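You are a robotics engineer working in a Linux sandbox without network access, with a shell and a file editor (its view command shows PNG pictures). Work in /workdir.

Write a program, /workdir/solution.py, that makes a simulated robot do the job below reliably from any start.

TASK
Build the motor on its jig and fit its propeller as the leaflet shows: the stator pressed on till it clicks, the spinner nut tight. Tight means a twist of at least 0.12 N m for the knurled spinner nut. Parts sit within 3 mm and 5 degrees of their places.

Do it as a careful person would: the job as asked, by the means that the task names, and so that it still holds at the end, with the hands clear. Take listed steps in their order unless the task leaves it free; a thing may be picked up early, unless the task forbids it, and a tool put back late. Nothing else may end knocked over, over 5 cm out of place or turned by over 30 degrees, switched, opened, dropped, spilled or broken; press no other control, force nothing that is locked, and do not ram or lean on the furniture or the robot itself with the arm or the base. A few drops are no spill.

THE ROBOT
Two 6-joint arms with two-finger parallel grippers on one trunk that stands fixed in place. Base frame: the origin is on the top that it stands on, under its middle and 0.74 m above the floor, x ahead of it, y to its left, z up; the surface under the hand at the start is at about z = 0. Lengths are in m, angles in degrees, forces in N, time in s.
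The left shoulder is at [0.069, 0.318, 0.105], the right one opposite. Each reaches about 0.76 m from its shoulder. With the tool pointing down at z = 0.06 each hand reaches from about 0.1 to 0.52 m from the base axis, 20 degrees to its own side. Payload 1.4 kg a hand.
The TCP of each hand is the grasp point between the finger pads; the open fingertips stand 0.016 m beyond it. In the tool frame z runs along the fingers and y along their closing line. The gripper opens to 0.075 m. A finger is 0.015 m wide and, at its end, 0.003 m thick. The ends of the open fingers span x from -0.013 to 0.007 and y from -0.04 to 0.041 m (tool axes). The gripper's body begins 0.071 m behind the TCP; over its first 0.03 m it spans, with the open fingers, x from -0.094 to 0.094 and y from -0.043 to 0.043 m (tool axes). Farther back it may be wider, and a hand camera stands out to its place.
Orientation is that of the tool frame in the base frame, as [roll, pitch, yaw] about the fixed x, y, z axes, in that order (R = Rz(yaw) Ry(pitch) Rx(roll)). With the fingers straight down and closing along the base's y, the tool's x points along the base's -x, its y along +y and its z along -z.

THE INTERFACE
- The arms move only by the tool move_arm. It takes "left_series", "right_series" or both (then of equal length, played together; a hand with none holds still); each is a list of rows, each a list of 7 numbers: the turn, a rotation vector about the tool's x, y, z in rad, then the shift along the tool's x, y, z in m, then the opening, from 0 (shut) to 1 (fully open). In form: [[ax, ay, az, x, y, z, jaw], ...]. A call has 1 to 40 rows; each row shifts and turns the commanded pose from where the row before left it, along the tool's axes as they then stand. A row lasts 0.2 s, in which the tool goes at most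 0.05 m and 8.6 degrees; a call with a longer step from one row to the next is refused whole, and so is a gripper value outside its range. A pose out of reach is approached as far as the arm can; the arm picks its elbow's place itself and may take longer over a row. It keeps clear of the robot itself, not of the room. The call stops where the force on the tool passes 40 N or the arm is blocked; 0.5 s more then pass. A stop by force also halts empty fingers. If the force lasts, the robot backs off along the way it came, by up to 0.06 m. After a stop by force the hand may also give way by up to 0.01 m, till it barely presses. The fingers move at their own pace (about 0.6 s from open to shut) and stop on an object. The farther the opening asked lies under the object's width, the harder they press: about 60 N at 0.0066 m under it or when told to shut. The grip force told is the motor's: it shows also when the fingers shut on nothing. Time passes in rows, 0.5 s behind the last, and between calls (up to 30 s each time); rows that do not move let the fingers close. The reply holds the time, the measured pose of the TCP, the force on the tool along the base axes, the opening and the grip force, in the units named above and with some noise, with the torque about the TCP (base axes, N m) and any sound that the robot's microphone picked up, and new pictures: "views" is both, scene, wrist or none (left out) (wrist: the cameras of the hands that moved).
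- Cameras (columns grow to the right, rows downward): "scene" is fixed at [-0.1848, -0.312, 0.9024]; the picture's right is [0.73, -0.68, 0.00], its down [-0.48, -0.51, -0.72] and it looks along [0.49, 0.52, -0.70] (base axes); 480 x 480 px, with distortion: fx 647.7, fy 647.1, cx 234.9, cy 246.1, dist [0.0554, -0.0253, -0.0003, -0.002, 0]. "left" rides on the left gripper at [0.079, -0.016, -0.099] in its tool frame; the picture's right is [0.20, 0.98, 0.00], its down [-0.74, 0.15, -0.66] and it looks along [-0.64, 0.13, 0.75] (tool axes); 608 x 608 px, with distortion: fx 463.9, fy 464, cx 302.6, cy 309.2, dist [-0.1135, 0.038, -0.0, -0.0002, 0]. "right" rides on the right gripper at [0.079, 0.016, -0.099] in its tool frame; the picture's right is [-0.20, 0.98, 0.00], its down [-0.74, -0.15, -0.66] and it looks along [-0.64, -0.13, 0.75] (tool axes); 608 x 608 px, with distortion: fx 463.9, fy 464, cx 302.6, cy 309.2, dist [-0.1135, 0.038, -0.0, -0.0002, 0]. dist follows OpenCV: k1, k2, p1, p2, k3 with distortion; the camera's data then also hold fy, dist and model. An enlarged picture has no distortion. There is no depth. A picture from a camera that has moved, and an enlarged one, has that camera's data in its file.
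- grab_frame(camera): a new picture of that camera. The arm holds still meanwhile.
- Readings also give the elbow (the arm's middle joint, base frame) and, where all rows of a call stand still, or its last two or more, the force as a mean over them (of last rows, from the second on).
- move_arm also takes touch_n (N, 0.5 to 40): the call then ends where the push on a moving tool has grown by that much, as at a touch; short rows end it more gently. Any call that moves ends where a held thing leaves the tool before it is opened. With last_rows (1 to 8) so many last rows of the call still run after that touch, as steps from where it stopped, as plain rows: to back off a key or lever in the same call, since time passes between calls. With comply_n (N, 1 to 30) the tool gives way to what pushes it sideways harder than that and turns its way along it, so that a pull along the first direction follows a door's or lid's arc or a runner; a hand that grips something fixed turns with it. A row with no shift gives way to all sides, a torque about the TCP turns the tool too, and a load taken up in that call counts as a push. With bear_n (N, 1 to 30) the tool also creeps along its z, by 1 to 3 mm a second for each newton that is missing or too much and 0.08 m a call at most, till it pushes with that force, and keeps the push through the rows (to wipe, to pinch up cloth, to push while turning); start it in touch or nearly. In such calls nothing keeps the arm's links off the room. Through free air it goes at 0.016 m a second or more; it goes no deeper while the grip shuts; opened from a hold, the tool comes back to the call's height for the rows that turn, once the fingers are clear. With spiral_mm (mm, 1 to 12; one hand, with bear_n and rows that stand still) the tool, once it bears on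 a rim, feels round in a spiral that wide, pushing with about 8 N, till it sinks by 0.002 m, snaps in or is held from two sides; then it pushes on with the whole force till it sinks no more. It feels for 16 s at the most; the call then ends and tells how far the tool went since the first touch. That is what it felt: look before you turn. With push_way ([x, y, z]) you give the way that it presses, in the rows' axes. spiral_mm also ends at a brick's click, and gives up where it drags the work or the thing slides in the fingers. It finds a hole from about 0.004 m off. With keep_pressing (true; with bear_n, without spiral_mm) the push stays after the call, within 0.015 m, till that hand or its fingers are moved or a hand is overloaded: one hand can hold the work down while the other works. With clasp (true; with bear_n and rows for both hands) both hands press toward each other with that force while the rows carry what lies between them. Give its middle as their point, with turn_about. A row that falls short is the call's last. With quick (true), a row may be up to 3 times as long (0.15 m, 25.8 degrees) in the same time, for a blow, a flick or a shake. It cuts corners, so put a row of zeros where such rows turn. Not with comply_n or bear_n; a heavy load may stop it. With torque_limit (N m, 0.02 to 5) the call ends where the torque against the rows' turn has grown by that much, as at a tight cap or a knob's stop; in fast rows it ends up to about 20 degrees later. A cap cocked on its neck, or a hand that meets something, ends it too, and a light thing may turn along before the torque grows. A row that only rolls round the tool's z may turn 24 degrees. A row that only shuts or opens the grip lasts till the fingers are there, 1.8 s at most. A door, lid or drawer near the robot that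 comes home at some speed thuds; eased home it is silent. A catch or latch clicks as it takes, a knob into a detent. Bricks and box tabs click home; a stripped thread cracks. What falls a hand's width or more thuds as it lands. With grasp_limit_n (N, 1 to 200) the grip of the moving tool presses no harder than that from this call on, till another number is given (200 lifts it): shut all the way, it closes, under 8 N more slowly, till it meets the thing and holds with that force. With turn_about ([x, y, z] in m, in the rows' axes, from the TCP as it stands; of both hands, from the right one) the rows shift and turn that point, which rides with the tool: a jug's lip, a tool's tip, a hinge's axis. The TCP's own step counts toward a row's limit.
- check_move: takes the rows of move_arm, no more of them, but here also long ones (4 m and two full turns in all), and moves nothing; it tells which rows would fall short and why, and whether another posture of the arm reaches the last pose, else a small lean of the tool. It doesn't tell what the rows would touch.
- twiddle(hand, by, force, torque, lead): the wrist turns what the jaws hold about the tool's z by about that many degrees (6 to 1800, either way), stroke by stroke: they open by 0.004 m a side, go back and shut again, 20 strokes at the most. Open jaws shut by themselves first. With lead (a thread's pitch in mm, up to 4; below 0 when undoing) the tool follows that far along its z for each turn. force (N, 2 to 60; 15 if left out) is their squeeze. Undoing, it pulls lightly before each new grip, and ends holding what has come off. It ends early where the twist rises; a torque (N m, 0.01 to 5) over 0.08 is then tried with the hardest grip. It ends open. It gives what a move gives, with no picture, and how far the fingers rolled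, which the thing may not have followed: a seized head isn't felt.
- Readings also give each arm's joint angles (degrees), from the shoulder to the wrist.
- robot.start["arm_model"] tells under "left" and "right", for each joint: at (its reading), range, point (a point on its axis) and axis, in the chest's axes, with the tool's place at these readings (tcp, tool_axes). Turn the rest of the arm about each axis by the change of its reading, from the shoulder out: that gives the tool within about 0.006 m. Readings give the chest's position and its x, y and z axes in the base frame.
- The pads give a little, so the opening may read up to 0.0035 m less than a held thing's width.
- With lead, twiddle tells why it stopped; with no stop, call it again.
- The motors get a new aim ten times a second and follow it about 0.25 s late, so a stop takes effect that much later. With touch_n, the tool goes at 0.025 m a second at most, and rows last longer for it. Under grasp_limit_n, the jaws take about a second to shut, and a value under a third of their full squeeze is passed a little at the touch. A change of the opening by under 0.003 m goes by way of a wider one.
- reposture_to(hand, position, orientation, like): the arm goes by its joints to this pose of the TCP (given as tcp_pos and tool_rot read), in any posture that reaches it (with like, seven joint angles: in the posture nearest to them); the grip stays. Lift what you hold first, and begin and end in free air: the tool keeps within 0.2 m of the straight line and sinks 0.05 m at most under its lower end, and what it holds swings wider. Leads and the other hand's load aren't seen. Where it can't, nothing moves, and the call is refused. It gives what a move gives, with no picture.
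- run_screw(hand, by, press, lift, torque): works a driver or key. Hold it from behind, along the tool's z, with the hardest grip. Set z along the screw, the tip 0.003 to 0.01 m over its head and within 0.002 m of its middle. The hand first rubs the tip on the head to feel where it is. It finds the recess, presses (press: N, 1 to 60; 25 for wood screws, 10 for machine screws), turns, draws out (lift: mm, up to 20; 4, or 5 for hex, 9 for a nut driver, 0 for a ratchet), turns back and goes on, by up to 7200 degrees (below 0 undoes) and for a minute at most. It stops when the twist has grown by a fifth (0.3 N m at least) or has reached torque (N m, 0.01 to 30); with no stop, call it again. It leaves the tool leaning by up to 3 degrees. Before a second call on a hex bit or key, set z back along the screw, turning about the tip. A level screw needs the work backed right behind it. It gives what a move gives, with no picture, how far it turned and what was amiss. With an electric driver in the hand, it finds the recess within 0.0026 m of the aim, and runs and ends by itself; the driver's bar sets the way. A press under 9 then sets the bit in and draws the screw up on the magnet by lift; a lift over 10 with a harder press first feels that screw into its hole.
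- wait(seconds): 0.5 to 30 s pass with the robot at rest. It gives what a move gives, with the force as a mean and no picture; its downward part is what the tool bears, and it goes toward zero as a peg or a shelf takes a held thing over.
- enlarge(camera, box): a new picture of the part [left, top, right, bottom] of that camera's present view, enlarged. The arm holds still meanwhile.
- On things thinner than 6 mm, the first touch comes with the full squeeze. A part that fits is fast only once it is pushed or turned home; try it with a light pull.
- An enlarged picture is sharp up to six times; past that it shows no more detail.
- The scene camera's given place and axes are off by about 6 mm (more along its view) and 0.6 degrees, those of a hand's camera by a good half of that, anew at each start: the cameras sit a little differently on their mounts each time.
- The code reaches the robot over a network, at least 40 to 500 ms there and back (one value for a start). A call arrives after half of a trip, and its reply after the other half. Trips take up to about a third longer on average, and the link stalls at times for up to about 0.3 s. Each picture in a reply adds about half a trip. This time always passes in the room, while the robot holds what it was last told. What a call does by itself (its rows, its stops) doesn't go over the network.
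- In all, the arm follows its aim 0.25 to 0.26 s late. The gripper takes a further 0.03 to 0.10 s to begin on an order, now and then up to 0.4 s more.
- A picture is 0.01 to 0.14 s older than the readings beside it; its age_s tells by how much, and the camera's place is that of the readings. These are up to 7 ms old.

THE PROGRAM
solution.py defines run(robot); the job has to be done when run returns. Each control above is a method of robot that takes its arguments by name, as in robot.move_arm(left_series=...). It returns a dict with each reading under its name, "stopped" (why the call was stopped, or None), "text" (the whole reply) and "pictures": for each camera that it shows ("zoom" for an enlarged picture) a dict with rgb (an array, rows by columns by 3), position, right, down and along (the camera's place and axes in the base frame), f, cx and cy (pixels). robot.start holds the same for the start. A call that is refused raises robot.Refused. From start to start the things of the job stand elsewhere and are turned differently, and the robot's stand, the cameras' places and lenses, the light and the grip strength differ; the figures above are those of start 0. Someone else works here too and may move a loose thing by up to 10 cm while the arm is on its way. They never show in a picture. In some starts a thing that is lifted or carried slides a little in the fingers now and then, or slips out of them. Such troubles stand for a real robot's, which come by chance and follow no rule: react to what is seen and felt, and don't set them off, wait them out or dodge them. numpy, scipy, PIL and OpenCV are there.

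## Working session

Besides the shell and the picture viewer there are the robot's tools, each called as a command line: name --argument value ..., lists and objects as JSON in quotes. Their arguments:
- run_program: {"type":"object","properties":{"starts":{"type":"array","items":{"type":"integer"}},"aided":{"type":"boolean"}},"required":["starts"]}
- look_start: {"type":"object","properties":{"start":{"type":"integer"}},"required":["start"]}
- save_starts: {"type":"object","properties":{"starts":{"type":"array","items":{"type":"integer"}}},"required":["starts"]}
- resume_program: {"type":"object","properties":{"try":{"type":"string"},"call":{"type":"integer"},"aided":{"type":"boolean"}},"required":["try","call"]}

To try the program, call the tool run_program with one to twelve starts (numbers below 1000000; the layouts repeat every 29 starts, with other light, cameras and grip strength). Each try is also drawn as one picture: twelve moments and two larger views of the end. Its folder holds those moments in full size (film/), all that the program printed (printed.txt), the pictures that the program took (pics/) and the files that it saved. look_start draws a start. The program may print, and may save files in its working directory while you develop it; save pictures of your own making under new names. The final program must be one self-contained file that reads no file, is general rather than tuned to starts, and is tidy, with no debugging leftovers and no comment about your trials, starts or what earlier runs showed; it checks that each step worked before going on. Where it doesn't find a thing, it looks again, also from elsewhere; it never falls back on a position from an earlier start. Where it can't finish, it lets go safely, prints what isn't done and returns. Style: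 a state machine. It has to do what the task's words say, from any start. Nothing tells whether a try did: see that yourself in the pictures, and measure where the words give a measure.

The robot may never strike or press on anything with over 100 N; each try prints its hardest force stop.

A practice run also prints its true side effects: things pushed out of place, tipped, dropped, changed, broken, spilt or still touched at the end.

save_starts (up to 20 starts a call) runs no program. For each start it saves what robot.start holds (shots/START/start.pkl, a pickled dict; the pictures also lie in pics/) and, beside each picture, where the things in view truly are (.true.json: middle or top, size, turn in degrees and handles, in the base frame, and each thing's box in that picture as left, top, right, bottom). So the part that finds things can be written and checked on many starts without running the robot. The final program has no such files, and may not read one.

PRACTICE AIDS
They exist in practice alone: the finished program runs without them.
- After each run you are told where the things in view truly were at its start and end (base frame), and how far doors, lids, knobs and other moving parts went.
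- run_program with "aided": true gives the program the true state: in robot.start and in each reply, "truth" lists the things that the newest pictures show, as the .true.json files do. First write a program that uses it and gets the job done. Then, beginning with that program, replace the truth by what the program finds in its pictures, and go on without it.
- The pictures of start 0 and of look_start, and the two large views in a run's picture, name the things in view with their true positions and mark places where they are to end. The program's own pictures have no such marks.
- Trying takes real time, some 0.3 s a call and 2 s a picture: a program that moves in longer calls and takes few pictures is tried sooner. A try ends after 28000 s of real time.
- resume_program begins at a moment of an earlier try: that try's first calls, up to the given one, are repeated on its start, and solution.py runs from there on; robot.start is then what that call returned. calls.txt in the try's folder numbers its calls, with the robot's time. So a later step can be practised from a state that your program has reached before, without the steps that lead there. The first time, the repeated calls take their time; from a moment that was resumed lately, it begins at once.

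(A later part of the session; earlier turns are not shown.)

```bash
cd /workdir && cat src/d_arm.py
```

```text
# ---------------------------------------------------------------- the arms

FULL_OPENING = 0.075
FINGERTIP = 15.8 * MM
SAG = 0.01
OCTAHEDRON = np.vstack([np.eye(3), -np.eye(3)])


class Trouble(Exception):
    """A step did not work out."""


def tipped(point, axes):
    """The tool's pose with those axes and the fingertips at the point."""
    return pose(point - axes[:, 2] * FINGERTIP, axes)


def holding(hold, point, yaw, axis=UP):
    """The tool's pose, facing along yaw, that stands a part held at hold on the point."""
    axes = fingers_down(yaw)
    axes = turn_between(axes @ hold[:3, 2], axis) @ axes
    return pose(point - axes @ hold[:3, 3], axes)


def facing(tool):
    return np.arctan2(tool[1, 1], tool[0, 1]) - np.pi / 2


class Link:
    """The robot, with its newest readings and the sounds that it has heard."""

    def __init__(self, robot):
        self.robot, self.state, self.heard = robot, dict(robot.start), set()

    def call(self, control, **arguments):
        try:
            reply = getattr(self.robot, control)(**arguments)
        except self.robot.Refused as refusal:
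            raise Trouble(f'{control} was refused: {refusal}') from refusal
        self.state.update(reply)
        self.heard.update(sound for sound in ('snap', 'crack') if sound in reply.get('text', ''))
        return reply


class Arm:
    """One arm with its camera.

    tool is the measured pose, corrected for the joints' offsets. aim is where the tool would be
    if nothing were in its way: the joints are soft, so it presses with about 1 N for each
    millimetre that the aim lies beyond what it touches.
    """

    def __init__(self, link, side):
        self.link, self.side, self.outward = link, side, 1 if side == 'left' else -1
        self.base = np.array([0.06, 0.3 * self.outward, 0.105])
        self.opening = min(self.reading('grip_width'), FULL_OPENING)
        self.offsets = np.zeros(6)
        self.lens = View(link.call('grab_frame', camera=side)['pictures'][side])
        self.mount = inverse(self.read_pose()) @ self.lens.frame
        self.aim, self.parked = self.tool, False
        self.held, self.hold = None, None

    def reading(self, name):
        return self.link.state[f'{self.side}_{name}']

    def read_pose(self):
        return pose(self.reading('tcp_pos'), Rotation.from_euler('xyz', self.reading('tool_rot'), degrees=True).as_matrix())

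    def corrected(self, read):
        return from_polar(self.base, to_polar(self.base, read) + self.offsets)

    def polar(self, tool):
        """The polar pose that the motors read when the tool is there."""
        return to_polar(self.base, tool) - self.offsets

    @property
    def tool(self):
        return self.corrected(self.read_pose())

    def azimuth(self, point):
        return np.arctan2(point[1] - self.base[1], point[0] - self.base[0])

    def slack(self, tool):
        return polar_slack(self.polar(tool))

    def raised(self, azimuth, lean=32 * DEG, roll=0.0):
        """A pose with the upper arm nearly upright and the hand high and close in."""
        joints = (azimuth, -10 * DEG, 108 * DEG - lean, 82 * DEG, 0.0, roll)
        return from_polar(self.base, joints_polar(joints) + self.offsets)

    def grips(self, kind):
        return abs(self.reading('grip_width') - kind.width + 1.5 * MM) < 3.5 * MM

    # -- the room that it takes

    def hand(self, tool):
        """Groups of points on the hand and on what it holds."""
        opening = self.held.width if self.held else self.opening
        groups = [carry(tool, points) for points in hand_sections(round(opening / MM))]
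        return groups + [carry(tool @ self.hold, self.held.skin)] if self.held else groups

    def lowest(self, tool):
        return np.vstack(self.hand(tool))[:, 2].min()

    def limbs(self, tool):
        """The shoulder, the elbow, and groups of points on the wrist and the forearm."""
        polar = to_polar(self.base, tool)
        out, lift, pitch = level_way(polar[0]), polar_joints(polar)[0][1], polar[3]
        shoulder = self.base + SHOULDER_OUT * out
        elbow = shoulder + UPPER_ARM * (np.sin(lift) * out + np.cos(lift) * UP)
        wrist = self.base + (polar[1] - WRIST_LINK * np.sin(pitch)) * out + (polar[2] - WRIST_LINK * np.cos(pitch)) * UP
        housing = carry(from_polar(self.base, polar * (1, 1, 1, 1, 1, 0)), WRIST_HOUSING)
        return shoulder, elbow, [housing, (np.linspace(elbow, wrist, 4)[:, None] + 0.035 * OCTAHEDRON).reshape(-1, 3)]

    def solids(self, tool):
        shoulder, elbow, groups = self.limbs(tool)
        upper = (np.array([shoulder - UP * 0.1, shoulder, elbow])[:, None] + 0.05 * OCTAHEDRON).reshape(-1, 3)
        return [Hull(points / MM) for points in self.hand(tool) + groups + [upper]]

    # -- moving

    def play(self, rows, **options):
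        """Gives whether the torque limit ended the move; any other stop is trouble."""
        rows = [[*map(float, row), float(self.opening / FULL_OPENING)] for row in rows]
        for first in range(0, len(rows), 40):
            stopped = self.link.call('move_arm', **{f'{self.side}_series': rows[first:first + 40]}, **options)['stopped']
            if stopped:
                self.aim = shifted(self.tool, -UP * SAG)
                if 'torque_limit' in options and 'torque' in stopped:
                    return True
                raise Trouble(f'the {self.side} arm was stopped: {stopped}')
        return False

    def way(self, start, goal, stride):
        """Poses that lead from start to goal, sweeping about the arm's base, a row's step apart."""
        ends = to_polar(self.base, start), to_polar(self.base, goal)
        trial = [from_polar(self.base, polar) for polar in np.linspace(*ends, 7)]
        steps = [inverse(a) @ b for a, b in zip(trial, trial[1:])]
        count = 6 * max(max(np.linalg.norm(step[:3, 3]) / stride, np.linalg.norm(spin_vector(step[:3, :3])) / (7.5 * DEG))
                        for step in steps)
        return [from_polar(self.base, polar) for polar in np.linspace(*ends, int(count) + 2)[1:]]

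    def follow(self, *legs, **options):
        """Lead the aim through legs of (goal, stride)."""
        poses = [self.aim]
        for goal, stride in legs:
            poses += self.way(poses[-1], goal, stride)
        read = [from_polar(self.base, self.polar(there)) for there in poses]
        steps = [inverse(a) @ b for a, b in zip(read, read[1:])]
        self.aim, self.parked = poses[-1], False
        return self.play([[*spin_vector(step[:3, :3]), *step[:3, 3]] for step in steps], **options)

    def move(self, *goals, stride=0.035):
        """Go through the goals in free air, making up for where the tool has come to rest."""
        self.aim = self.tool
        self.follow(*((goal, stride) for goal in goals))

    def settle(self, goal, stride=0.035):
        self.move(goal, stride=stride)
        self.move(goal, stride=stride)

    def push(self, *shifts, stride=0.0017):
        self.follow(*((shifted(self.aim, shift), stride) for shift in np.cumsum(shifts, axis=0)))

    def relax(self):
        self.follow((self.tool, 0.005))

    def tap(self, shift, lift, drop, twist=0.0):
        """Rise, shift and come down, always from the same side so that the joints' friction repeats."""
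        aside = 0.004 * level_way(self.azimuth(self.aim[:3, 3]) + np.pi / 2)
        top = shifted(swung(self.aim, self.aim[:3, 3], UP * twist), shift * (1, 1, 0) + UP * lift)
        self.follow((shifted(self.aim, 0.7 * lift * UP), 0.01), (shifted(top, aside), 0.01), (shifted(top, aside), 0.01),
                    (top, 0.002), (shifted(top, -drop * UP), 0.0017))

    def lower_to(self, point, tolerance):
        """Work the tool down onto the point against the joints' friction."""
        for _ in range(8):
            miss = point - self.tool[:3, 3]
            aside = np.hypot(miss[0], miss[1]) > 0.002
            if not aside and abs(miss[2]) < tolerance:
                break
            if aside or miss[2] > 0:
                self.tap(miss, 0.009, 0.0085 - miss[2])
            else:
                self.push(UP * miss[2] * (0.7 if miss[2] < -0.002 else 1.0), stride=0.002)

    def set_jaws(self, opening):
        self.opening = float(np.clip(opening, 0, FULL_OPENING))
        self.play([np.zeros(6)])

    # -- looking

    def screens(self):
        return [(gripper(round(self.reading('grip_width') / MM)), self.tool)]

    def look(self):
        return View(self.link.call('grab_frame', camera=self.side)['pictures'][self.side], self.tool @ self.mount)

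    def look_at(self, point, radius):
        """An enlarged picture that takes in a ball of that radius about the point."""
        self.lens.frame, size = self.tool @ self.mount, self.lens.size
        half = np.clip(radius * self.lens.scale(point), size / 11, size / 2)
        middle = np.clip(self.lens.project(point), half, size - half)
        box = [int(edge) for edge in (*(middle - half), *(middle + half))]
        return View(self.link.call('enlarge', camera=self.side, box=box)['pictures']['zoom'], self.lens.frame)

    def calibrate_camera(self):
        """Find where the camera sits on the hand from its view of the open fingertips."""
        self.set_jaws(FULL_OPENING)
        tips = [carry(self.tool, (-0.003, side * FULL_OPENING / 2, 0.008)) for side in (-1, 1)]
        views = [self.look_at(tip, 0.017) for tip in tips]
        for view in views:
            view.frame = self.mount
        shape, depths = fingertips(), np.arange(-14, 15) * 0.7 * MM
        found = scan(views[0], shape, [pose()], lattice(0.011, 0.5 * MM, depths), grain=0.4 * MM)[0]
        ray = unit(carry(found, (0, -FULL_OPENING / 2, 0.014)) - self.mount[:3, 3])
        found = scan(views[1], shape, [found], np.outer(np.arange(-80, 81) * 0.25 * MM, ray), grain=0.4 * MM)[0]
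        found, support, _ = fit(views, shape, found, (0.005,) * 3 + (0.002,) * 3, reach=0.8 * MM, prior=pose())
        if support > 0.5:
            self.mount = inverse(found) @ self.mount
        return support > 0.5


def calibrate_arms(arms, looks, jig):
    """Set the arms' offsets so that all looks of (arm, read pose, jig in the tool's frame) agree on one level jig."""
    usual = np.array([1.5 * DEG, 5 * MM, 5 * MM, 3 * DEG, 2.5 * DEG, 3 * DEG])

    def misses(values):
        for arm, offsets in zip(arms, values[3:].reshape(-1, 6)):
            arm.offsets = offsets * usual
        out = [values[3:]]
        for arm, read, seen in looks:
            frame, far = arm.corrected(read) @ seen, (np.linalg.norm(seen[:3, 3] - arm.mount[:3, 3]) / 0.25) ** 2
            out += [(frame[:3, 3] - (*values[:2], 0)) / (1.2 * MM * far), frame[:2, 2] / (0.25 * DEG * far),
                    [wrap(heading(frame) - values[2], np.pi / 2) / (0.4 * DEG * far)]]
        return np.concatenate(out)

    start = np.concatenate([jig[:2, 3], [heading(jig)], *(arm.offsets / usual for arm in arms)])
    best = least_squares(misses, start, loss='soft_l1', f_scale=2.0).x
    misses(best)
    return upright(*best[:2], 0, best[2])
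```

```bash
cd /workdir && cat src/e_bench.py src/f_plan.py
```

```text
# ---------------------------------------------------------------- the bench

CELL = 0.005
CELLS = np.dstack([*np.meshgrid(np.arange(-0.4, 1.0, CELL), np.arange(-1.1, 1.1, CELL), indexing='ij'), np.zeros((280, 440))])
COARSE = CELLS[3::6, 3::6].reshape(-1, 3)
MAST = Hull([*ring(58, 0, 8), *ring(58, 95, 8), *(ring(34, 600, 8) - (170, 0, 0))])
LEAFLET_WIDTH, LEAFLET_PROFILE = 0.42, ((0, 0), (0.141, 0.265), (0.193, 0))


def cell_of(points):
    """Where the points lie in the maps of the bench."""
    index = np.clip(np.rint((points[..., :2] - CELLS[0, 0, :2]) / CELL).astype(int), 0, np.array(CELLS.shape[:2]) - 1)
    return index[..., 0], index[..., 1]


class Sighting:
    def __init__(self, kind, frame, merit):
        self.kind, self.frame, self.merit = kind, frame, merit

    @property
    def place(self):
        return self.frame[:3, 3]

    @property
    def rank(self):
        """A small thing seen within a large one is likely a bit of it."""
        return self.merit + 2 * self.kind.outline.radius

    def overlaps(self, other):
        return apart(self.place, other.place) < (0.03 if self.kind is other.kind else max(self.kind.radius, other.kind.radius))


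class Bench:
    """What the pictures have told about the bench: bare mat, the leaflet, and where things lie."""

    def __init__(self):
        self.weight, self.mat, self.paper = np.zeros((3, *CELLS.shape[:2]))
        self.bare = np.zeros(CELLS.shape[:2], bool)
        self.searched = np.zeros(len(COARSE))
        self.sightings, self.mistakes, self.leaflet = [], [], None
        self.fence = self.trace_fence()

    def digest(self, view, screens, kinds, farthest=0.62):
        plain = view.in_plain_sight(screens)
        self.map_ground(view, plain)
        self.searched += (1 - self.searched) * 0.8 * self.coverage(view, view.in_plain_sight(screens, 32))
        for kind in kinds:
            for guess in spot(view, kind.outline, kind.level, plain, farthest):
                if not self.behind_leaflet(guess[None, :3, 3], view.eye)[0]:
                    self.examine(view, screens, kind, guess)

    def examine(self, view, screens, kind, guess):
        shape = kind.outline
        told = any(turning for *_, turning in shape.faces)
        turns = np.array([-1, 0, 1]) * shape.turns[1] if told else shape.turns
        slack = (0.008, 0.008, 0.003, 0.02, 0.02, 0.08 if shape.symmetry else 0.001)
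        frame, support, share = locate(view, shape, [guess @ upright(0, 0, 0, turn) for turn in turns],
                                       0.003 + shape.radius / 10, slack, screens)
        if support * min(1.0, share / 0.7) > 0.42:
            self.note(Sighting(kind, frame, support - 0.3 * np.linalg.norm(view.eye - frame[:3, 3])))

    def note(self, new):
        """Keep a sighting unless a better one, or a mistake, lies at the same place."""
        rivals = [old for old in self.sightings if old.overlaps(new)]
        mistakes = [old for old in self.mistakes if old.kind is new.kind and old.overlaps(new)]
        if all(old.rank < new.rank for old in rivals + mistakes):
            self.sightings = [old for old in self.sightings if old not in rivals] + [new]

    def best(self, kind):
        return max((seen for seen in self.sightings if seen.kind is kind), key=lambda seen: seen.merit, default=None)

    def forget(self, place, radius):
        self.sightings = [seen for seen in self.sightings if apart(seen.place, place) > radius]

    def search_anew(self, place):
        self.searched[apart(COARSE, place) < 0.25] = 0

    # -- the ground

    def map_ground(self, view, plain):
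        pixels, sight = view.project(CELLS), view.eye - CELLS
        distance = np.linalg.norm(sight, axis=-1)
        weight = view.sample(plain, pixels) * (sight @ view.frame[:3, 2] < -0.5 * distance) * view.eye[2] / distance ** 3
        mat = view.sample(view.paint('mat'), pixels)
        self.weight += weight
        self.mat += weight * mat
        self.paper += weight * view.sample(view.paint('cream'), pixels)
        self.bare = np.where(weight > 8, mat, self.bare | (mat & (weight > 0.2)))
        self.fence = self.trace_fence()

    def trace_fence(self):
        """The room over the bench as far as it has been seen, and between the arms."""
        solid = cv2.erode(np.uint8(self.mat > 0.5 * self.weight), np.ones((7, 7), np.uint8))
        corners = [*CELLS[::3, ::3][solid[::3, ::3] > 0], *product((0.0, 0.4), (-0.3, 0.3), (0.0,))]
        return ConvexHull(np.array(corners)[:, :2]).equations

    def beyond_fence(self, points):
        return (points[..., :2] @ self.fence[:, :2].T + self.fence[:, 2]).max(-1)

    def room(self):
        """For each cell, how far it is to the nearest place that is not known to be bare mat."""
        bare = cv2.morphologyEx(np.uint8(self.bare), cv2.MORPH_CLOSE, np.ones((2, 2), np.uint8))
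        room = cv2.distanceTransform(bare, cv2.DIST_L2, 5) * CELL
        for seen in self.sightings:
            if seen.merit > 0.35:
                room = np.minimum(room, apart(CELLS, seen.place) - seen.kind.radius)
        return room

    def strip_way(self, place):
        """The direction of the strip that a ring lies on, if it does."""
        cells = CELLS[(self.paper > 0.4 * self.weight) & (apart(CELLS, place) < 0.055)]
        if len(cells) < 35 or np.sum(apart(cells, place) < 0.02) < 5:
            return None
        way = np.linalg.eigh(np.cov(cells[:, :2].T))[1][:, 1]
        return np.arctan2(way[1], way[0])

    def coverage(self, view, plain):
        """How well a view shows each of the coarse cells."""
        sight = view.eye - COARSE
        distance = np.linalg.norm(sight, axis=1)
        shown = view.sample(plain, view.project(COARSE)) & view.shows(view.project(COARSE), 28)
        shown &= (sight @ view.frame[:3, 2] < -0.5 * distance) & (distance < 0.62)
        shown[shown] = ~(self.behind_leaflet(COARSE[shown], view.eye) | MAST.hides(COARSE[shown], view.eye))
        return shown * np.clip((0.66 - distance) / 0.2, 0, 1)

    # -- the leaflet

    def behind_leaflet(self, points, eye):
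        return self.leaflet.hides(points, eye) if self.leaflet else np.zeros(len(points), bool)

    def find_leaflet(self, jig):
        """Look in the maps for its lower edge, with mat before it and at its ends and paper behind it."""
        mat, paper = (cv2.blur(share / (self.weight + 0.05), (3, 3)) for share in (self.mat, self.paper))
        near = [cv2.dilate(np.uint8(share > 0.5), np.ones((7, 7), np.uint8)) > 0 for share in (mat, paper)]
        middles = CELLS[::2, ::2][(near[0] & near[1] & (apart(CELLS, jig) < 0.5))[::2, ::2]]
        if not len(middles):
            return False
        along = np.linspace(-0.47, 0.47, 15) * LEAFLET_WIDTH
        before = np.array([(-0.015, y, 0) for y in along])
        behind = np.array([(x, y, 0) for x in (0.015, 0.04) for y in along])
        beside = np.array([(0.008, side * (LEAFLET_WIDTH / 2 + y), 0) for side in (-1, 1) for y in (0.012, 0.03, 0.05)])
        yaws, scores = np.arange(-100, 101, 2) * DEG, []
        for yaw in yaws:
            front, back, ends = (cell_of(middles[:, None] + points @ spin(UP * yaw).T) for points in (before, behind, beside))
            scores.append(mat[front].mean(1) * (paper - mat)[back].mean(1) + 0.1 * (mat - paper)[ends].mean(1))
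        scores = np.array(scores)
        if scores.max() < 0.4:
            return False
        corners = [(x, side * LEAFLET_WIDTH / 2, z) for x, z in LEAFLET_PROFILE for side in (-1, 1)]
        likely = [carry(upright(*middles[k], yaws[row]), corners) for row, k in np.argwhere(scores > scores.max() - 0.012)]
        self.leaflet = Hull(np.vstack(likely) / MM)
        self.sightings = [seen for seen in self.sightings if self.leaflet.gap(seen.place + UP * 0.02) > 0]
        return True


# ---------------------------------------------------------------- choosing poses and routes

CRUISE = 0.075
REACH_MARGIN = 3


def cheapest(options, what):
    """The best of some (cost, ...) options, without its cost."""
    cost, *best = min(options, key=lambda option: option[0], default=(np.inf,))
    if not np.isfinite(cost):
        raise Trouble(f'there is no {what}')
    return best[0] if len(best) == 1 else best


class Planner:
    """Poses and routes that are within reach and keep clear of what is known."""

    def __init__(self, arms):
        self.arms, self.bench = arms, Bench()
        self.jig, self.motor = None, []
        self.visited = []

    def other(self, arm):
        return self.arms[1 - self.arms.index(arm)]

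    def obstacles(self, arm, spare=None):
        """Pairs of a solid and the distance to keep from it; what stands at spare is left out."""
        found = [(MAST, 0.03)] + [(solid, 0.025) for solid in self.other(arm).solids(self.other(arm).tool)]
        if self.bench.leaflet:
            found.append((self.bench.leaflet, 0.035))
        things = [(seen.kind, seen.frame) for seen in self.bench.sightings if seen.merit > 0.35]
        if self.jig is not None:
            found.append((Hull(carry(self.jig, np.array(list(product((-60, 60), (-60, 60), (-9, 8)))) * MM) / MM), 0.006))
            found.append((Barrel(42, 0, 41, at=self.jig[:2, 3] / MM), 0.006))
            things += [(kind, self.jig @ frame) for kind, frame in self.motor]
        for kind, frame in things:
            if kind is not JIG and (spare is None or apart(frame[:3, 3], spare) > 0.015):
                found.append((Hull(carry(frame, kind.skin) / MM), 0.012))
        return found

    def crowding(self, arm, tool, obstacles):
        """Zero in the clear, about one at a touch, and more beyond."""
        hand = np.vstack(arm.hand(tool))
        shoulder, elbow, groups = arm.limbs(tool)
        points = np.vstack([hand, *groups])
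        gaps = [solid.gap(points).min() / margin for solid, margin in obstacles]
        gaps.append((distance_to_line(hand, arm.base - UP * 0.1, arm.base).min() - 0.045) / 0.02)
        gaps.append((distance_to_line(hand, shoulder, elbow).min() - 0.035) / 0.02)
        gaps.append((0.07 - self.bench.beyond_fence(points).max()) / 0.04)
        return float(np.sum(np.maximum(1 - np.array(gaps), 0) ** 2))

    # -- routes

    def aloft(self, arm, tool, height, inward=0.0):
        """The nearest pose over the tool's with all of the hand and its load that high."""
        out = level_way(arm.azimuth(tool[:3, 3]))
        for pull, lean in product(inward + np.arange(0, 0.3, 0.025), np.arange(0, 41, 4) * DEG):
            there = shifted(swung(tool, tool[:3, 3], np.cross(out, UP) * lean), -out * pull)
            there = shifted(there, UP * max(height - arm.lowest(there), 0))
            if arm.slack(there) > REACH_MARGIN:
                return there
        return arm.raised(arm.polar(tool)[0], roll=np.clip(arm.polar(tool)[5], -1.9, 1.9))

    def route(self, arm, goal):
        """Poses to pass through on the way to the goal."""
        start, obstacles = arm.tool, self.obstacles(arm)
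        routes = [[], [arm.raised(arm.polar(end)[0], roll=arm.polar(end)[5]) for end in (start, goal)]]
        for height, inward in product(CRUISE + np.array([0.005, 0.04, 0.08]), (0.0, 0.07, 0.14)):
            over = [self.aloft(arm, end, height) for end in (start, goal)]
            drawn = [self.aloft(arm, end, height, inward) for end in (start, goal) if inward]
            routes.append([over[0], *drawn, over[1]])
        options = []
        for stops in routes:
            ends = [start, *stops, goal]
            poses = [there for a, b in zip(ends, ends[1:]) for there in arm.way(a, b, 0.03)]
            cost = 0.02 * len(poses)
            for there in poses:
                away = min(apart(there[:3, 3], end[:3, 3]) for end in (start, goal))
                low = min(CRUISE - arm.lowest(there), 2 * (away - 0.01))
                cost += self.crowding(arm, there, obstacles) + (max(low, 0) / 0.015) ** 2 + max(1 - arm.slack(there), 0) / 2
                if options and cost > min(option[0] for option in options):
                    break
            options.append((cost, stops))
        return cheapest(options, 'route')

    def travel(self, arm, goal):
        stride = 0.025 if arm.held else 0.035
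        stops = self.route(arm, goal)
        if stops:
            arm.move(*(stop for stop in stops for _ in range(2)), stride=stride)
        arm.settle(goal, stride)

    def park(self, arm):
        if not arm.parked:
            obstacles = self.obstacles(arm)
            options = [(self.crowding(arm, arm.raised(turn * DEG * arm.outward), obstacles) + abs(turn - 20) / 400,
                        arm.raised(turn * DEG * arm.outward)) for turn in range(-40, 41, 10)]
            self.travel(arm, cheapest(options, 'place to park'))
            arm.parked = True

    # -- places to look from

    def next_view(self, focus, radius):
        """The arm and the raised pose that show most of what is not yet searched about the focus."""
        reach = np.min([apart(COARSE, arm.base) for arm in self.arms], axis=0)
        need = (1 - self.bench.searched) * (0.15 + np.exp(-(apart(COARSE, focus) / radius) ** 2))
        need *= (reach > 0.06) & ((reach < 0.54) | (apart(COARSE, focus) < radius / 2)) & (COARSE[:, 0] > -0.12)
        need *= np.where(self.bench.beyond_fence(COARSE) < 0.1, 1.0, 0.3)
        options = []
        for arm in self.arms:
            obstacles, now = self.obstacles(arm), arm.polar(arm.tool)
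            arm.lens.frame = arm.mount
            plain = arm.lens.in_plain_sight([(gripper(round(FULL_OPENING / MM)), pose())], 32)
            for choice in product(range(-120, 121, 15), (32, 20, 5) if self.bench.leaflet else (32,), (-112, 0, 112)):
                tool = arm.raised(*np.array(choice) * DEG)
                if (arm, choice) not in self.visited and self.crowding(arm, tool, obstacles) < 0.1:
                    arm.lens.frame = tool @ arm.mount
                    effort = 1 + 0.12 * abs(choice[0] * DEG - now[0]) + 0.06 * abs(choice[2] * DEG - now[5]) + 0.2 * arm.parked
                    options.append((-need @ self.bench.coverage(arm.lens, plain) / effort, arm, choice, tool))
        arm, choice, tool = cheapest(options, 'place left to look from')
        self.visited.append((arm, choice))
        return arm, tool

    def viewpoint(self, arm, point, distance, turn=0.0):
        """A pose, with the hand turned about that far, whose camera has the point in the clear part of its picture."""
        azimuth, obstacles, options = arm.azimuth(point), self.obstacles(arm), []
        inside = arm.mount[:3, 3] * (1, 0, 1) + distance * np.array([-np.sin(24 * DEG), 0, np.cos(24 * DEG)])
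        for yaw, lean in product(np.arange(-100, 101, 20) * DEG, np.arange(-20, 70, 5) * DEG):
            axes = spin(np.cross(level_way(azimuth), UP) * lean) @ fingers_down(azimuth + yaw)
            tool = pose(point - axes @ inside, axes)
            if arm.slack(tool) > REACH_MARGIN:
                eye = carry(tool, arm.mount[:3, 3])
                hidden = self.bench.behind_leaflet(point[None], eye)[0] or MAST.hides(point[None], eye)[0]
                cost = 10 * self.crowding(arm, tool, obstacles) + 5 * hidden + max(0.06 - arm.lowest(tool), 0) / 0.005
                options.append((cost + 1.5 * abs(yaw - turn) + abs(lean) + np.arccos(unit(eye - point)[2]) ** 2, tool))
        return cheapest(options, 'place to look from')

    # -- places to take hold and to let go

    def fitting(self, arm, kind, hold, obstacles):
        """The cost and the yaw of the best pose from which a part held like that can be fitted."""
        azimuth, options = arm.azimuth(self.jig[:3, 3]), [(np.inf, 0.0)]
        point = carry(self.jig, (0, 0, kind.mouth + 0.014))
        yaws = azimuth + np.arange(-100, 101, 10) * DEG
        if kind is FOOT:
            square = azimuth + wrap(heading(self.jig) - heading(holding(hold, point, azimuth) @ hold), np.pi / 2)
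            yaws = square + np.array([-1, 0, 1]) * np.pi / 2
        for yaw in yaws:
            tool = holding(hold, point, yaw)
            if arm.slack(tool) > REACH_MARGIN:
                turn = abs(yaw - azimuth - (50 * DEG if kind is NUT else 0))
                options.append((3 * self.crowding(arm, tool, obstacles) + 0.15 * turn + 1 / arm.slack(tool), yaw))
        return min(options)

    def grasp(self, arm, kind, frame, to_fit):
        """The cost and the tool's axes of the best grasp; to_fit asks that it also serves at the jig."""
        point = carry(frame, (0, 0, kind.tips))
        azimuth, obstacles = arm.azimuth(point), self.obstacles(arm, spare=point)
        along = heading(frame) + np.pi / 2 if kind is PROPELLER else self.bench.strip_way(point) if kind in RINGS else None
        yaws = np.arange(-110, 111, 10) * DEG + (azimuth if along is None else 0)
        if along is not None:
            yaws = along + np.add.outer((0, np.pi), np.array([-15, -8, 0, 8, 15]) * DEG).ravel()
        options, opening = [(np.inf, None)], arm.opening
        arm.opening = min(kind.width + 0.02, FULL_OPENING)
        for lean in np.arange(-30, 37, 3) * DEG:
            extra = 0.0
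            if to_fit:
                hold = inverse(tipped(UP * kind.tips, fingers_down(0, lean)))
                extra = self.fitting(arm, BELL if kind is FOOT else kind, hold, [])[0] if abs(lean) <= kind.lean + 1e-6 else np.inf
                if kind is NUT and np.isfinite(extra):
                    extra += 1 - np.ptp(self.stroke(arm, lean, [])) / np.pi
            for yaw in yaws if np.isfinite(extra) else ():
                tool = tipped(point, fingers_down(yaw, lean))
                slack = min(arm.slack(tool), arm.slack(shifted(tool, UP * 0.022)))
                if slack > REACH_MARGIN:
                    cluttered = 1 - self.bench.bare[cell_of(arm.hand(tool)[0])].mean()
                    askew = 0.1 * abs(wrap(yaw - azimuth)) if along is None else abs(wrap(yaw - along, np.pi))
                    cost = 3 * self.crowding(arm, tool, obstacles) + 0.5 * cluttered + askew + 2 * abs(lean) + 1 / slack
                    options.append((cost + extra, tool[:3, :3]))
        arm.opening = opening
        return min(options, key=lambda option: option[0])

    def resting_place(self, arm, builder):
        """A pose that stands the held part on bare mat where the builder can take it well."""
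        room, obstacles, options = self.bench.room(), self.obstacles(arm), []
        places = CELLS[::4, ::4].reshape(-1, 3)
        places = places[(np.abs(apart(places, builder.base) - 0.3) < 0.1) & (np.abs(apart(places, arm.base) - 0.33) < 0.16)]
        costs = 30 * np.maximum(arm.held.radius + 0.05 - room[cell_of(places)], 0) + 2 * np.abs(apart(places, builder.base) - 0.3)
        costs += 0.7 * apart(places, arm.tool[:3, 3])
        for index, turn in product(np.argsort(costs)[:120], np.arange(-100, 101, 20) * DEG):
            tool = holding(arm.hold, places[index], arm.azimuth(places[index]) + turn)
            tool = shifted(tool, -UP * arm.lowest(tool))
            if min(arm.slack(tool), arm.slack(shifted(tool, UP * 0.025))) > REACH_MARGIN:
                tight = np.maximum(0.02 - room[cell_of(carry(tool @ arm.hold, arm.held.skin))], 0).max() / 0.01
                options.append((costs[index] + tight + 3 * self.crowding(arm, tool, obstacles) + 0.1 * abs(turn), tool))
        return cheapest(options, 'room to set the part down')

    # -- turning the nut

    def on_nut(self, yaw, lean):
        return tipped(carry(self.jig, (0, 0, NUT.mouth + NUT.tips)), fingers_down(yaw, lean))

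    def stroke(self, arm, lean, obstacles):
        """The first and the last yaw of the longest clockwise turn that the hand can make on the nut."""
        best, first = (0.0, 0.0), None
        for yaw in arm.azimuth(self.jig[:3, 3]) + np.arange(105, -106, -7) * DEG:
            tool = self.on_nut(yaw, lean)
            if arm.slack(tool) > REACH_MARGIN and self.crowding(arm, tool, obstacles) < 0.25:
                first = yaw if first is None else first
                best = max(best, (first, yaw), key=np.ptp)
            else:
                first = None
        return best

    def best_stroke(self, arm):
        """The lean, the first and the last yaw for turning the nut."""
        obstacles = self.obstacles(arm, spare=self.jig[:3, 3])
        strokes = [(lean, *self.stroke(arm, lean, obstacles)) for lean in np.arange(0, 16, 3) * DEG]
        return cheapest([(last - first + 3 * lean, lean, first, last) for lean, first, last in strokes
                         if first - last > 40 * DEG], 'room to turn the nut')

    def bracing(self, holder, builder):
        """The level way along which, and the axes with which, shut fingertips can press on the bell's side."""
        middle, options = carry(self.jig, (0, 0, 0.054)), []
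        obstacles = self.obstacles(holder, spare=middle)
        lean, first, last = self.best_stroke(builder)
        turning = [[(solid, 0.025) for solid in builder.solids(self.on_nut(yaw, lean))] for yaw in np.linspace(first, last, 7)]
        for turn, dip, roll in product(range(-60, 61, 15), range(20, 51, 5), (-100, -80, 80, 100)):
            way = level_way(holder.azimuth(middle) + turn * DEG)
            axes = spin(UP * (holder.azimuth(middle) + turn * DEG)) @ spin((0, (90 + dip) * DEG, 0)) @ spin(UP * roll * DEG)
            tools = [tipped(middle - way * (BELL.radius + away), axes) for away in (0.0, 0.04)]
            if min(holder.slack(tool) for tool in tools) > REACH_MARGIN:
                in_the_way = np.mean([min(self.crowding(holder, tools[0], solids), 1) for solids in turning])
                low = max(0.045 - np.vstack(holder.hand(tools[0])[1:])[:, 2].min(), 0) / 0.01
                cost = 3 * sum(self.crowding(holder, tool, obstacles) for tool in tools) + 4 * in_the_way + low ** 2
                options.append((cost + abs(turn) / 100 + dip / 60, way, axes))
        return cheapest(options, 'way to hold the bell')
```

```bash
cd /workdir && sed -n 1,330p src/g_job.py
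```

```text
# ---------------------------------------------------------------- the job

TIGHTENING_TORQUE = 0.2
MOST_SETBACKS = 6


class State(Enum):
    WAKE = auto()      # raise the hands and calibrate their cameras
    SCOUT = auto()     # find the jig and the leaflet
    GAUGE = auto()     # calibrate the arms on the jig
    SURVEY = auto()    # find all the parts
    FIND = auto()      # search until the next part has been sighted
    INSPECT = auto()   # look at it closely and choose a grasp
    GRASP = auto()
    RELAY = auto()     # set it down where the building arm can take it well
    FIT = auto()       # put it on the motor
    CHECK = auto()     # see that it is home
    RUN_DOWN = auto()  # turn the nut till the rotor turns along
    BRACE = auto()     # hold the rotor with the other hand
    TIGHTEN = auto()
    ALIGN = auto()     # set the propeller as the leaflet shows it
    RECOVER = auto()   # free the hands after a setback
    FINISH = auto()
    DONE = auto()


class Job:
    """The state machine. Each state is the method of that name, and gives the next state."""

    def __init__(self, robot):
        self.link = Link(robot)
        self.arms = [Arm(self.link, side) for side in ('left', 'right')]
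        self.plan = Planner(self.arms)
        self.builder, self.helper = self.arms
        self.carrier, self.seen, self.axes, self.direct = None, None, None, False
        self.pictures, self.focus, self.views, self.relays = [], None, 0, 0
        self.setbacks, self.resume, self.given_up = 0, None, False
        self.blade_way, self.turned, self.brace_way, self.brace_force = None, 0.0, None, 12.0
        self.clicked = self.tight = self.aligned = False

    def run(self):
        state = State.WAKE
        while state is not State.DONE:
            try:
                state = getattr(self, state.name.lower())()
            except Trouble as trouble:
                state = self.setback(state, trouble)

    @property
    def bench(self):
        return self.plan.bench

    @property
    def step(self):
        """The part that is next, and its height when it is home."""
        return STEPS[min(len(self.plan.motor), len(STEPS) - 1)]

    # -- looking

    def go(self, arm, goal):
        self.plan.park(self.plan.other(arm))
        self.plan.travel(arm, goal)

    def look_about(self, arm, kinds):
        view = arm.look()
        self.bench.digest(view, arm.screens(), kinds)
        self.pictures.append((arm, arm.read_pose(), view))
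        view.maps.clear()
        jig = self.plan.jig if self.plan.jig is not None else getattr(self.bench.best(JIG), 'frame', None)
        if jig is not None:
            self.bench.find_leaflet(jig[:3, 3])
        if self.plan.motor:
            self.bench.forget(self.plan.jig[:3, 3], 0.02)

    def look_further(self, focus, radius, kinds):
        arm, tool = self.plan.next_view(focus, radius)
        arm.opening = FULL_OPENING
        self.go(arm, tool)
        self.look_about(arm, kinds)
        self.views += 1

    def wanted(self):
        return [kind for kind in PARTS if any(kind is part for part, _ in STEPS[len(self.plan.motor):])]

    def match(self, view, kind, guess, spread, screens, tilt=0.03):
        """The pose of a thing within spread of the guess, and how clearly it is there."""
        shape = kind.shape
        slack = (0.006, 0.006, min(spread, 0.012), tilt, tilt, 0.05 if shape.symmetry else 0.001)
        best = locate(view, shape, [guess], spread, slack, screens)
        if best[1] < kind.clear + 0.25 and shape.symmetry:
            guesses = [guess @ upright(0, 0, 0, turn) for turn in wrap(shape.turns, shape.symmetry * DEG)]
            best = max(best, locate(view, shape, guesses, spread, slack, screens), key=lambda found: found[1])
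        if best[1] < kind.clear + 0.25 and kind in RINGS:
            middle, flat = carry(guess, (0, 0, kind.height / 2)), upright(*guess[:3, 3])
            for tilted in (16 * DEG, 32 * DEG):
                guesses = [swung(flat, middle, level_way(way * DEG) * tilted) for way in range(0, 360, 30)]
                found = locate(view, shape, guesses, spread, (*slack[:3], 0.2, 0.2, 0.001), screens)
                best = max(best, found, key=lambda found: found[1])
        return best[:2]

    def sight(self, arm, kind, guess, spread, screens=(), tilt=0.03):
        """Measure a thing from an enlarged picture, looking wider if it is not clear at once."""
        for reach in (spread, max(2.5 * spread, 0.012)):
            view = arm.look_at(carry(guess, (0, 0, kind.height / 2)), np.hypot(kind.radius, kind.height / 2) + reach + 0.002)
            frame, support = self.match(view, kind, guess, reach, [*arm.screens(), *screens], tilt)
            if support > kind.clear:
                return frame
        raise Trouble(f'the {kind.name} is not to be seen where it should be')

    def sight_blades(self, arm, guess, screens=()):
        """The propeller's pose, from a picture that takes in its blades."""
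        view, shape = arm.look(), PROPELLER.outline
        guesses = [guess @ upright(0, 0, 0, turn) for turn in wrap(shape.turns, np.pi)]
        frame, support, _ = locate(view, shape, guesses, 0.002, (0.002,) * 3 + (0.03, 0.03, 0.05), [*arm.screens(), *screens])
        if support < 0.25:
            raise Trouble("the propeller's blades are not to be seen")
        return frame

    def motor_screens(self, without=None):
        """What the jig and the parts on it hide."""
        parts = [(kind.cover, self.plan.jig @ frame) for kind, frame in self.plan.motor if kind is not without]
        return parts if without is FOOT else parts + [(JIG.cover, self.plan.jig)]

    def sight_motor(self, arm, spread, screens=()):
        """Measure the jig; gives its frame, moved over to the stud if the bell is on."""
        plan = self.plan
        plan.jig = self.sight(arm, SEAT if plan.motor else JIG, plan.jig, spread, [*self.motor_screens(FOOT), *screens], 0.02)
        if BELL not in dict(plan.motor):
            return plan.jig
        guess = plan.jig @ dict(plan.motor)[BELL]
        view = arm.look_at(carry(guess, (0, 0, 0.03)), 0.042)
        bell, support = self.match(view, BELL, guess, 0.002, [*arm.screens(), *self.motor_screens(BELL), *screens])
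        if support < BELL.clear:
            return plan.jig
        self.remember(BELL, bell)
        return pose(carry(bell, (0, 0, BELL.height)) - plan.jig[:3, 2] * NUT.mouth, plan.jig[:3, :3])

    def remember(self, kind, frame):
        self.plan.motor = [(part, inverse(self.plan.jig) @ frame if part is kind else old) for part, old in self.plan.motor]

    def sight_held(self, arm, screens=()):
        if not arm.grips(arm.held):
            raise Trouble(f'the {arm.held.name} is no longer between the fingers')
        frame = self.sight(arm, arm.held, arm.tool @ arm.hold, 0.002, screens)
        arm.hold = inverse(arm.tool) @ frame
        return frame

    def compare(self, spread=0.003):
        """The frame of the motor's axis, and the held part's pose in it."""
        arm = self.builder
        part = self.sight_held(arm, self.motor_screens())
        axis = self.sight_motor(arm, spread, [(arm.held.cover, part)])
        return axis, inverse(axis) @ part

    # -- getting to know the bench

    def wake(self):
        scene = View(self.link.robot.start['pictures']['scene'])
        self.bench.digest(scene, [], [JIG], farthest=1.5)
        self.pictures = [(None, None, scene)]
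        self.focus = self.bench.best(JIG).place if self.bench.best(JIG) else scene.on_plane(scene.centre, 0.0)
        for arm in self.arms:
            polar = to_polar(arm.base, arm.tool)
            high = arm.raised(polar[0], roll=polar[5])
            if arm.tool[2, 3] < 0.2:
                arm.move(from_polar(arm.base, polar + (0, -0.03, 0.05, -10 * DEG, 0, 0)), high)
            arm.move(high)
        for arm in self.arms:
            self.plan.park(arm)
            for turn in (-25, -45, 0):
                if arm.calibrate_camera():
                    break
                self.go(arm, arm.raised(turn * DEG * arm.outward, 20 * DEG))
            else:
                raise Trouble(f'the {arm.side} camera does not show its fingertips clearly')
        self.bench.searched[:] = 0
        return State.SCOUT

    def scout(self):
        jig = self.bench.best(JIG)
        if jig and self.views >= 2 and (self.bench.leaflet or self.views >= 10):
            self.plan.jig = jig.frame
            self.builder, self.helper = sorted(self.arms, key=lambda arm: apart(arm.base, jig.place))
            return State.GAUGE
        if self.views >= 24:
            self.views = 0
            raise Trouble('the jig is not to be found')
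        self.look_further(jig.place + (0.12, 0, 0) if jig else self.focus, 0.25, [JIG])
        return State.SCOUT

    def gauge(self):
        plan, looks = self.plan, []
        for arm, distance, turn in ((self.helper, 0.34, 80), (self.helper, 0.34, -80), (self.builder, 0.34, 80),
                                    (self.builder, 0.3, -80), (self.builder, 0.2, 0)):
            self.go(arm, plan.viewpoint(arm, carry(plan.jig, (0, 0, 0.02)), distance, turn * DEG))
            self.bench.sightings = []
            self.look_about(arm, [JIG])
            guess = self.bench.best(JIG).frame if self.bench.best(JIG) else plan.jig
            seen = self.sight(arm, JIG, guess, 0.012, tilt=0.08)
            looks.append((arm, arm.read_pose(), inverse(arm.tool) @ seen))
            plan.jig = calibrate_arms(self.arms, looks, seen)
        plan.jig = self.builder.tool @ looks[-1][2]
        leaflet, plan.bench = self.bench.leaflet, Bench()
        self.bench.leaflet = leaflet
        for arm, read, view in self.pictures:
            if arm:
                view.frame = arm.corrected(read) @ arm.mount
            self.bench.digest(view, [(gripper(round(FULL_OPENING / MM)), arm.corrected(read))] if arm else [], PARTS if arm else [])
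        self.bench.find_leaflet(plan.jig[:3, 3])
        self.focus, self.views, self.setbacks = plan.jig[:3, 3], 0, 0
        return State.SURVEY

    def survey(self):
        sure = [seen.kind for seen in self.bench.sightings if seen.merit > 0.5]
        if all(kind in sure for kind in PARTS) or self.views >= 12:
            self.views = 0
            return State.FIND
        self.look_further(self.focus, 0.35, PARTS)
        return State.SURVEY

    # -- fetching a part

    def find(self):
        kind, _ = self.step
        self.seen = self.bench.best(kind)
        if self.seen and self.seen.merit > 0.48 - 0.025 * self.views:
            return State.INSPECT
        if self.views >= 30:
            self.given_up = True
            raise Trouble(f'the {kind.name} is not to be found')
        self.look_further(self.focus, 0.15 + 0.02 * self.views, self.wanted())
        return State.FIND

    def choose_grasp(self, kind, frame, arms):
        """Straight to the jig if the building arm can; else the best grasp of any, to set the part down first."""
        options = []
        if self.builder in arms and tilt_of(frame) < 12 * DEG:
            options.append((*self.plan.grasp(self.builder, kind, frame, True), self.builder, True))
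        for arm in arms:
            cost, axes = self.plan.grasp(arm, kind, frame, False)
            options.append((cost + 2 + 3 * self.relays, axes, arm, False))
        self.axes, self.carrier, self.direct = cheapest(options, f'way to grasp the {kind.name}')

    def inspect(self):
        kind, expected = self.seen.kind, self.seen
        self.focus = expected.place
        try:
            self.choose_grasp(kind, expected.frame, self.arms)
        except Trouble:
            self.carrier = min(self.arms, key=lambda arm: apart(arm.base, expected.place))
        arm, turn = self.carrier, (0, 60, -60)[self.setbacks % 3] * DEG
        arm.opening = FULL_OPENING
        self.go(arm, self.plan.viewpoint(arm, expected.place + UP * kind.height / 2, 0.3 if kind is PROPELLER else 0.23, turn))
        self.bench.sightings = [seen for seen in self.bench.sightings if seen is not expected]
        self.look_about(arm, self.wanted())
        near = [seen.frame for seen in self.bench.sightings if seen.kind is kind and apart(seen.place, expected.place) < 0.035]
        try:
            frame = self.sight(arm, kind, near[0] if near else expected.frame, 0.01)
            if kind is PROPELLER:
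                frame = upright(*frame[:3, 3], heading(self.sight_blades(arm, frame)))
        except Trouble:
            self.bench.forget(expected.place, 0.02)
            self.bench.mistakes.append(expected)
            self.bench.search_anew(expected.place)
            self.views += 1
            return State.FIND
        if kind is PROPELLER and self.blade_way is None:
            self.blade_way = np.round((heading(frame) - heading(self.plan.jig)) / (np.pi / 2)) * np.pi / 2
        self.seen = Sighting(kind, frame, 1.0)
        self.bench.forget(self.seen.place, 0.015)
        self.bench.note(self.seen)
        self.choose_grasp(kind, frame, [arm])
        return State.GRASP

    def close_on(self, arm, kind, frame, axes, screens=()):
        """Lower the open fingers round a thing that they are just over, and shut them; gives its pose."""
        for _ in range(3):
            sink = 0.6 * kind.radius * np.sin(tilt_of(frame)) if tilt_of(frame) > 12 * DEG else 0.0
            goal = tipped(carry(frame, (0, 0, kind.tips)) + UP * (0.003 * abs(axes[2, 0]) - sink), axes)
            if arm.tool[2, 3] > goal[2, 3] + 0.004:
                arm.move(shifted(goal, UP * 0.002), stride=0.008)
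            arm.lower_to(goal[:3, 3], 0.6 * MM if kind.height < 0.011 else 1.2 * MM)
            before, frame = frame, self.sight(arm, kind, frame, 0.003, screens, 0.02)
            miss = arm.tool[:3, 3] - goal[:3, 3] + before[:3, 3] - frame[:3, 3]
            if np.hypot(miss[0], miss[1]) < 0.003 and abs(miss[2]) < min(0.2 * kind.height, 0.002):
                break
        arm.set_jaws(0)
        if not arm.grips(kind):
            raise Trouble(f'the fingers did not close on the {kind.name}')
        return frame

    def come_over(self, arm, kind, frame, axes, screens=()):
        """Bring the open fingers to just over where they will grip; gives the thing's pose."""
        arm.opening = min(kind.width + 0.02, FULL_OPENING)
        hover = self.plan.aloft(arm, tipped(carry(frame, (0, 0, kind.tips)), axes), frame[2, 3] + kind.height + 0.016)
        self.plan.travel(arm, hover)
        frame = self.sight(arm, kind, frame, 0.008, screens)
        arm.settle(tipped(frame[:3, 3] + UP * (max(kind.tips, min(kind.height, 0.02)) + 0.007), axes), 0.02)
        return self.sight(arm, kind, frame, 0.003, screens)

    def grasp(self):
        arm, kind = self.carrier, self.seen.kind
        frame = self.close_on(arm, kind, self.come_over(arm, kind, self.seen.frame, self.axes), self.axes)
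        arm.held, arm.hold = kind, inverse(arm.tool) @ frame
        arm.hold[1, 3] = 0
        self.bench.forget(frame[:3, 3], 0.02)
        arm.move(shifted(arm.tool, UP * 0.018), stride=0.005)
        self.sight_held(arm)
        self.views = 0
        return State.FIT if self.direct else State.RELAY

    def let_go(self, arm, rise):
        spare = 0.007 if arm.held in (BEARING, SPACER) else 0.016
        arm.relax()
        arm.set_jaws(arm.reading('grip_width') + spare)
        arm.held = None
        arm.move(self.plan.aloft(arm, arm.tool, arm.lowest(arm.tool) + rise), stride=0.015)

    def relay(self):
        arm = self.carrier
        kind, goal = arm.held, None
        for _ in range(3):
            before, goal = goal, self.plan.resting_place(arm, self.builder)
            if before is not None and apart(before[:3, 3], goal[:3, 3]) < 0.03:
                break
            self.go(arm, self.plan.aloft(arm, goal, CRUISE))
            view = arm.look()
            self.bench.map_ground(view, view.in_plain_sight([*arm.screens(), (kind.cover, self.sight_held(arm))], 24))
```

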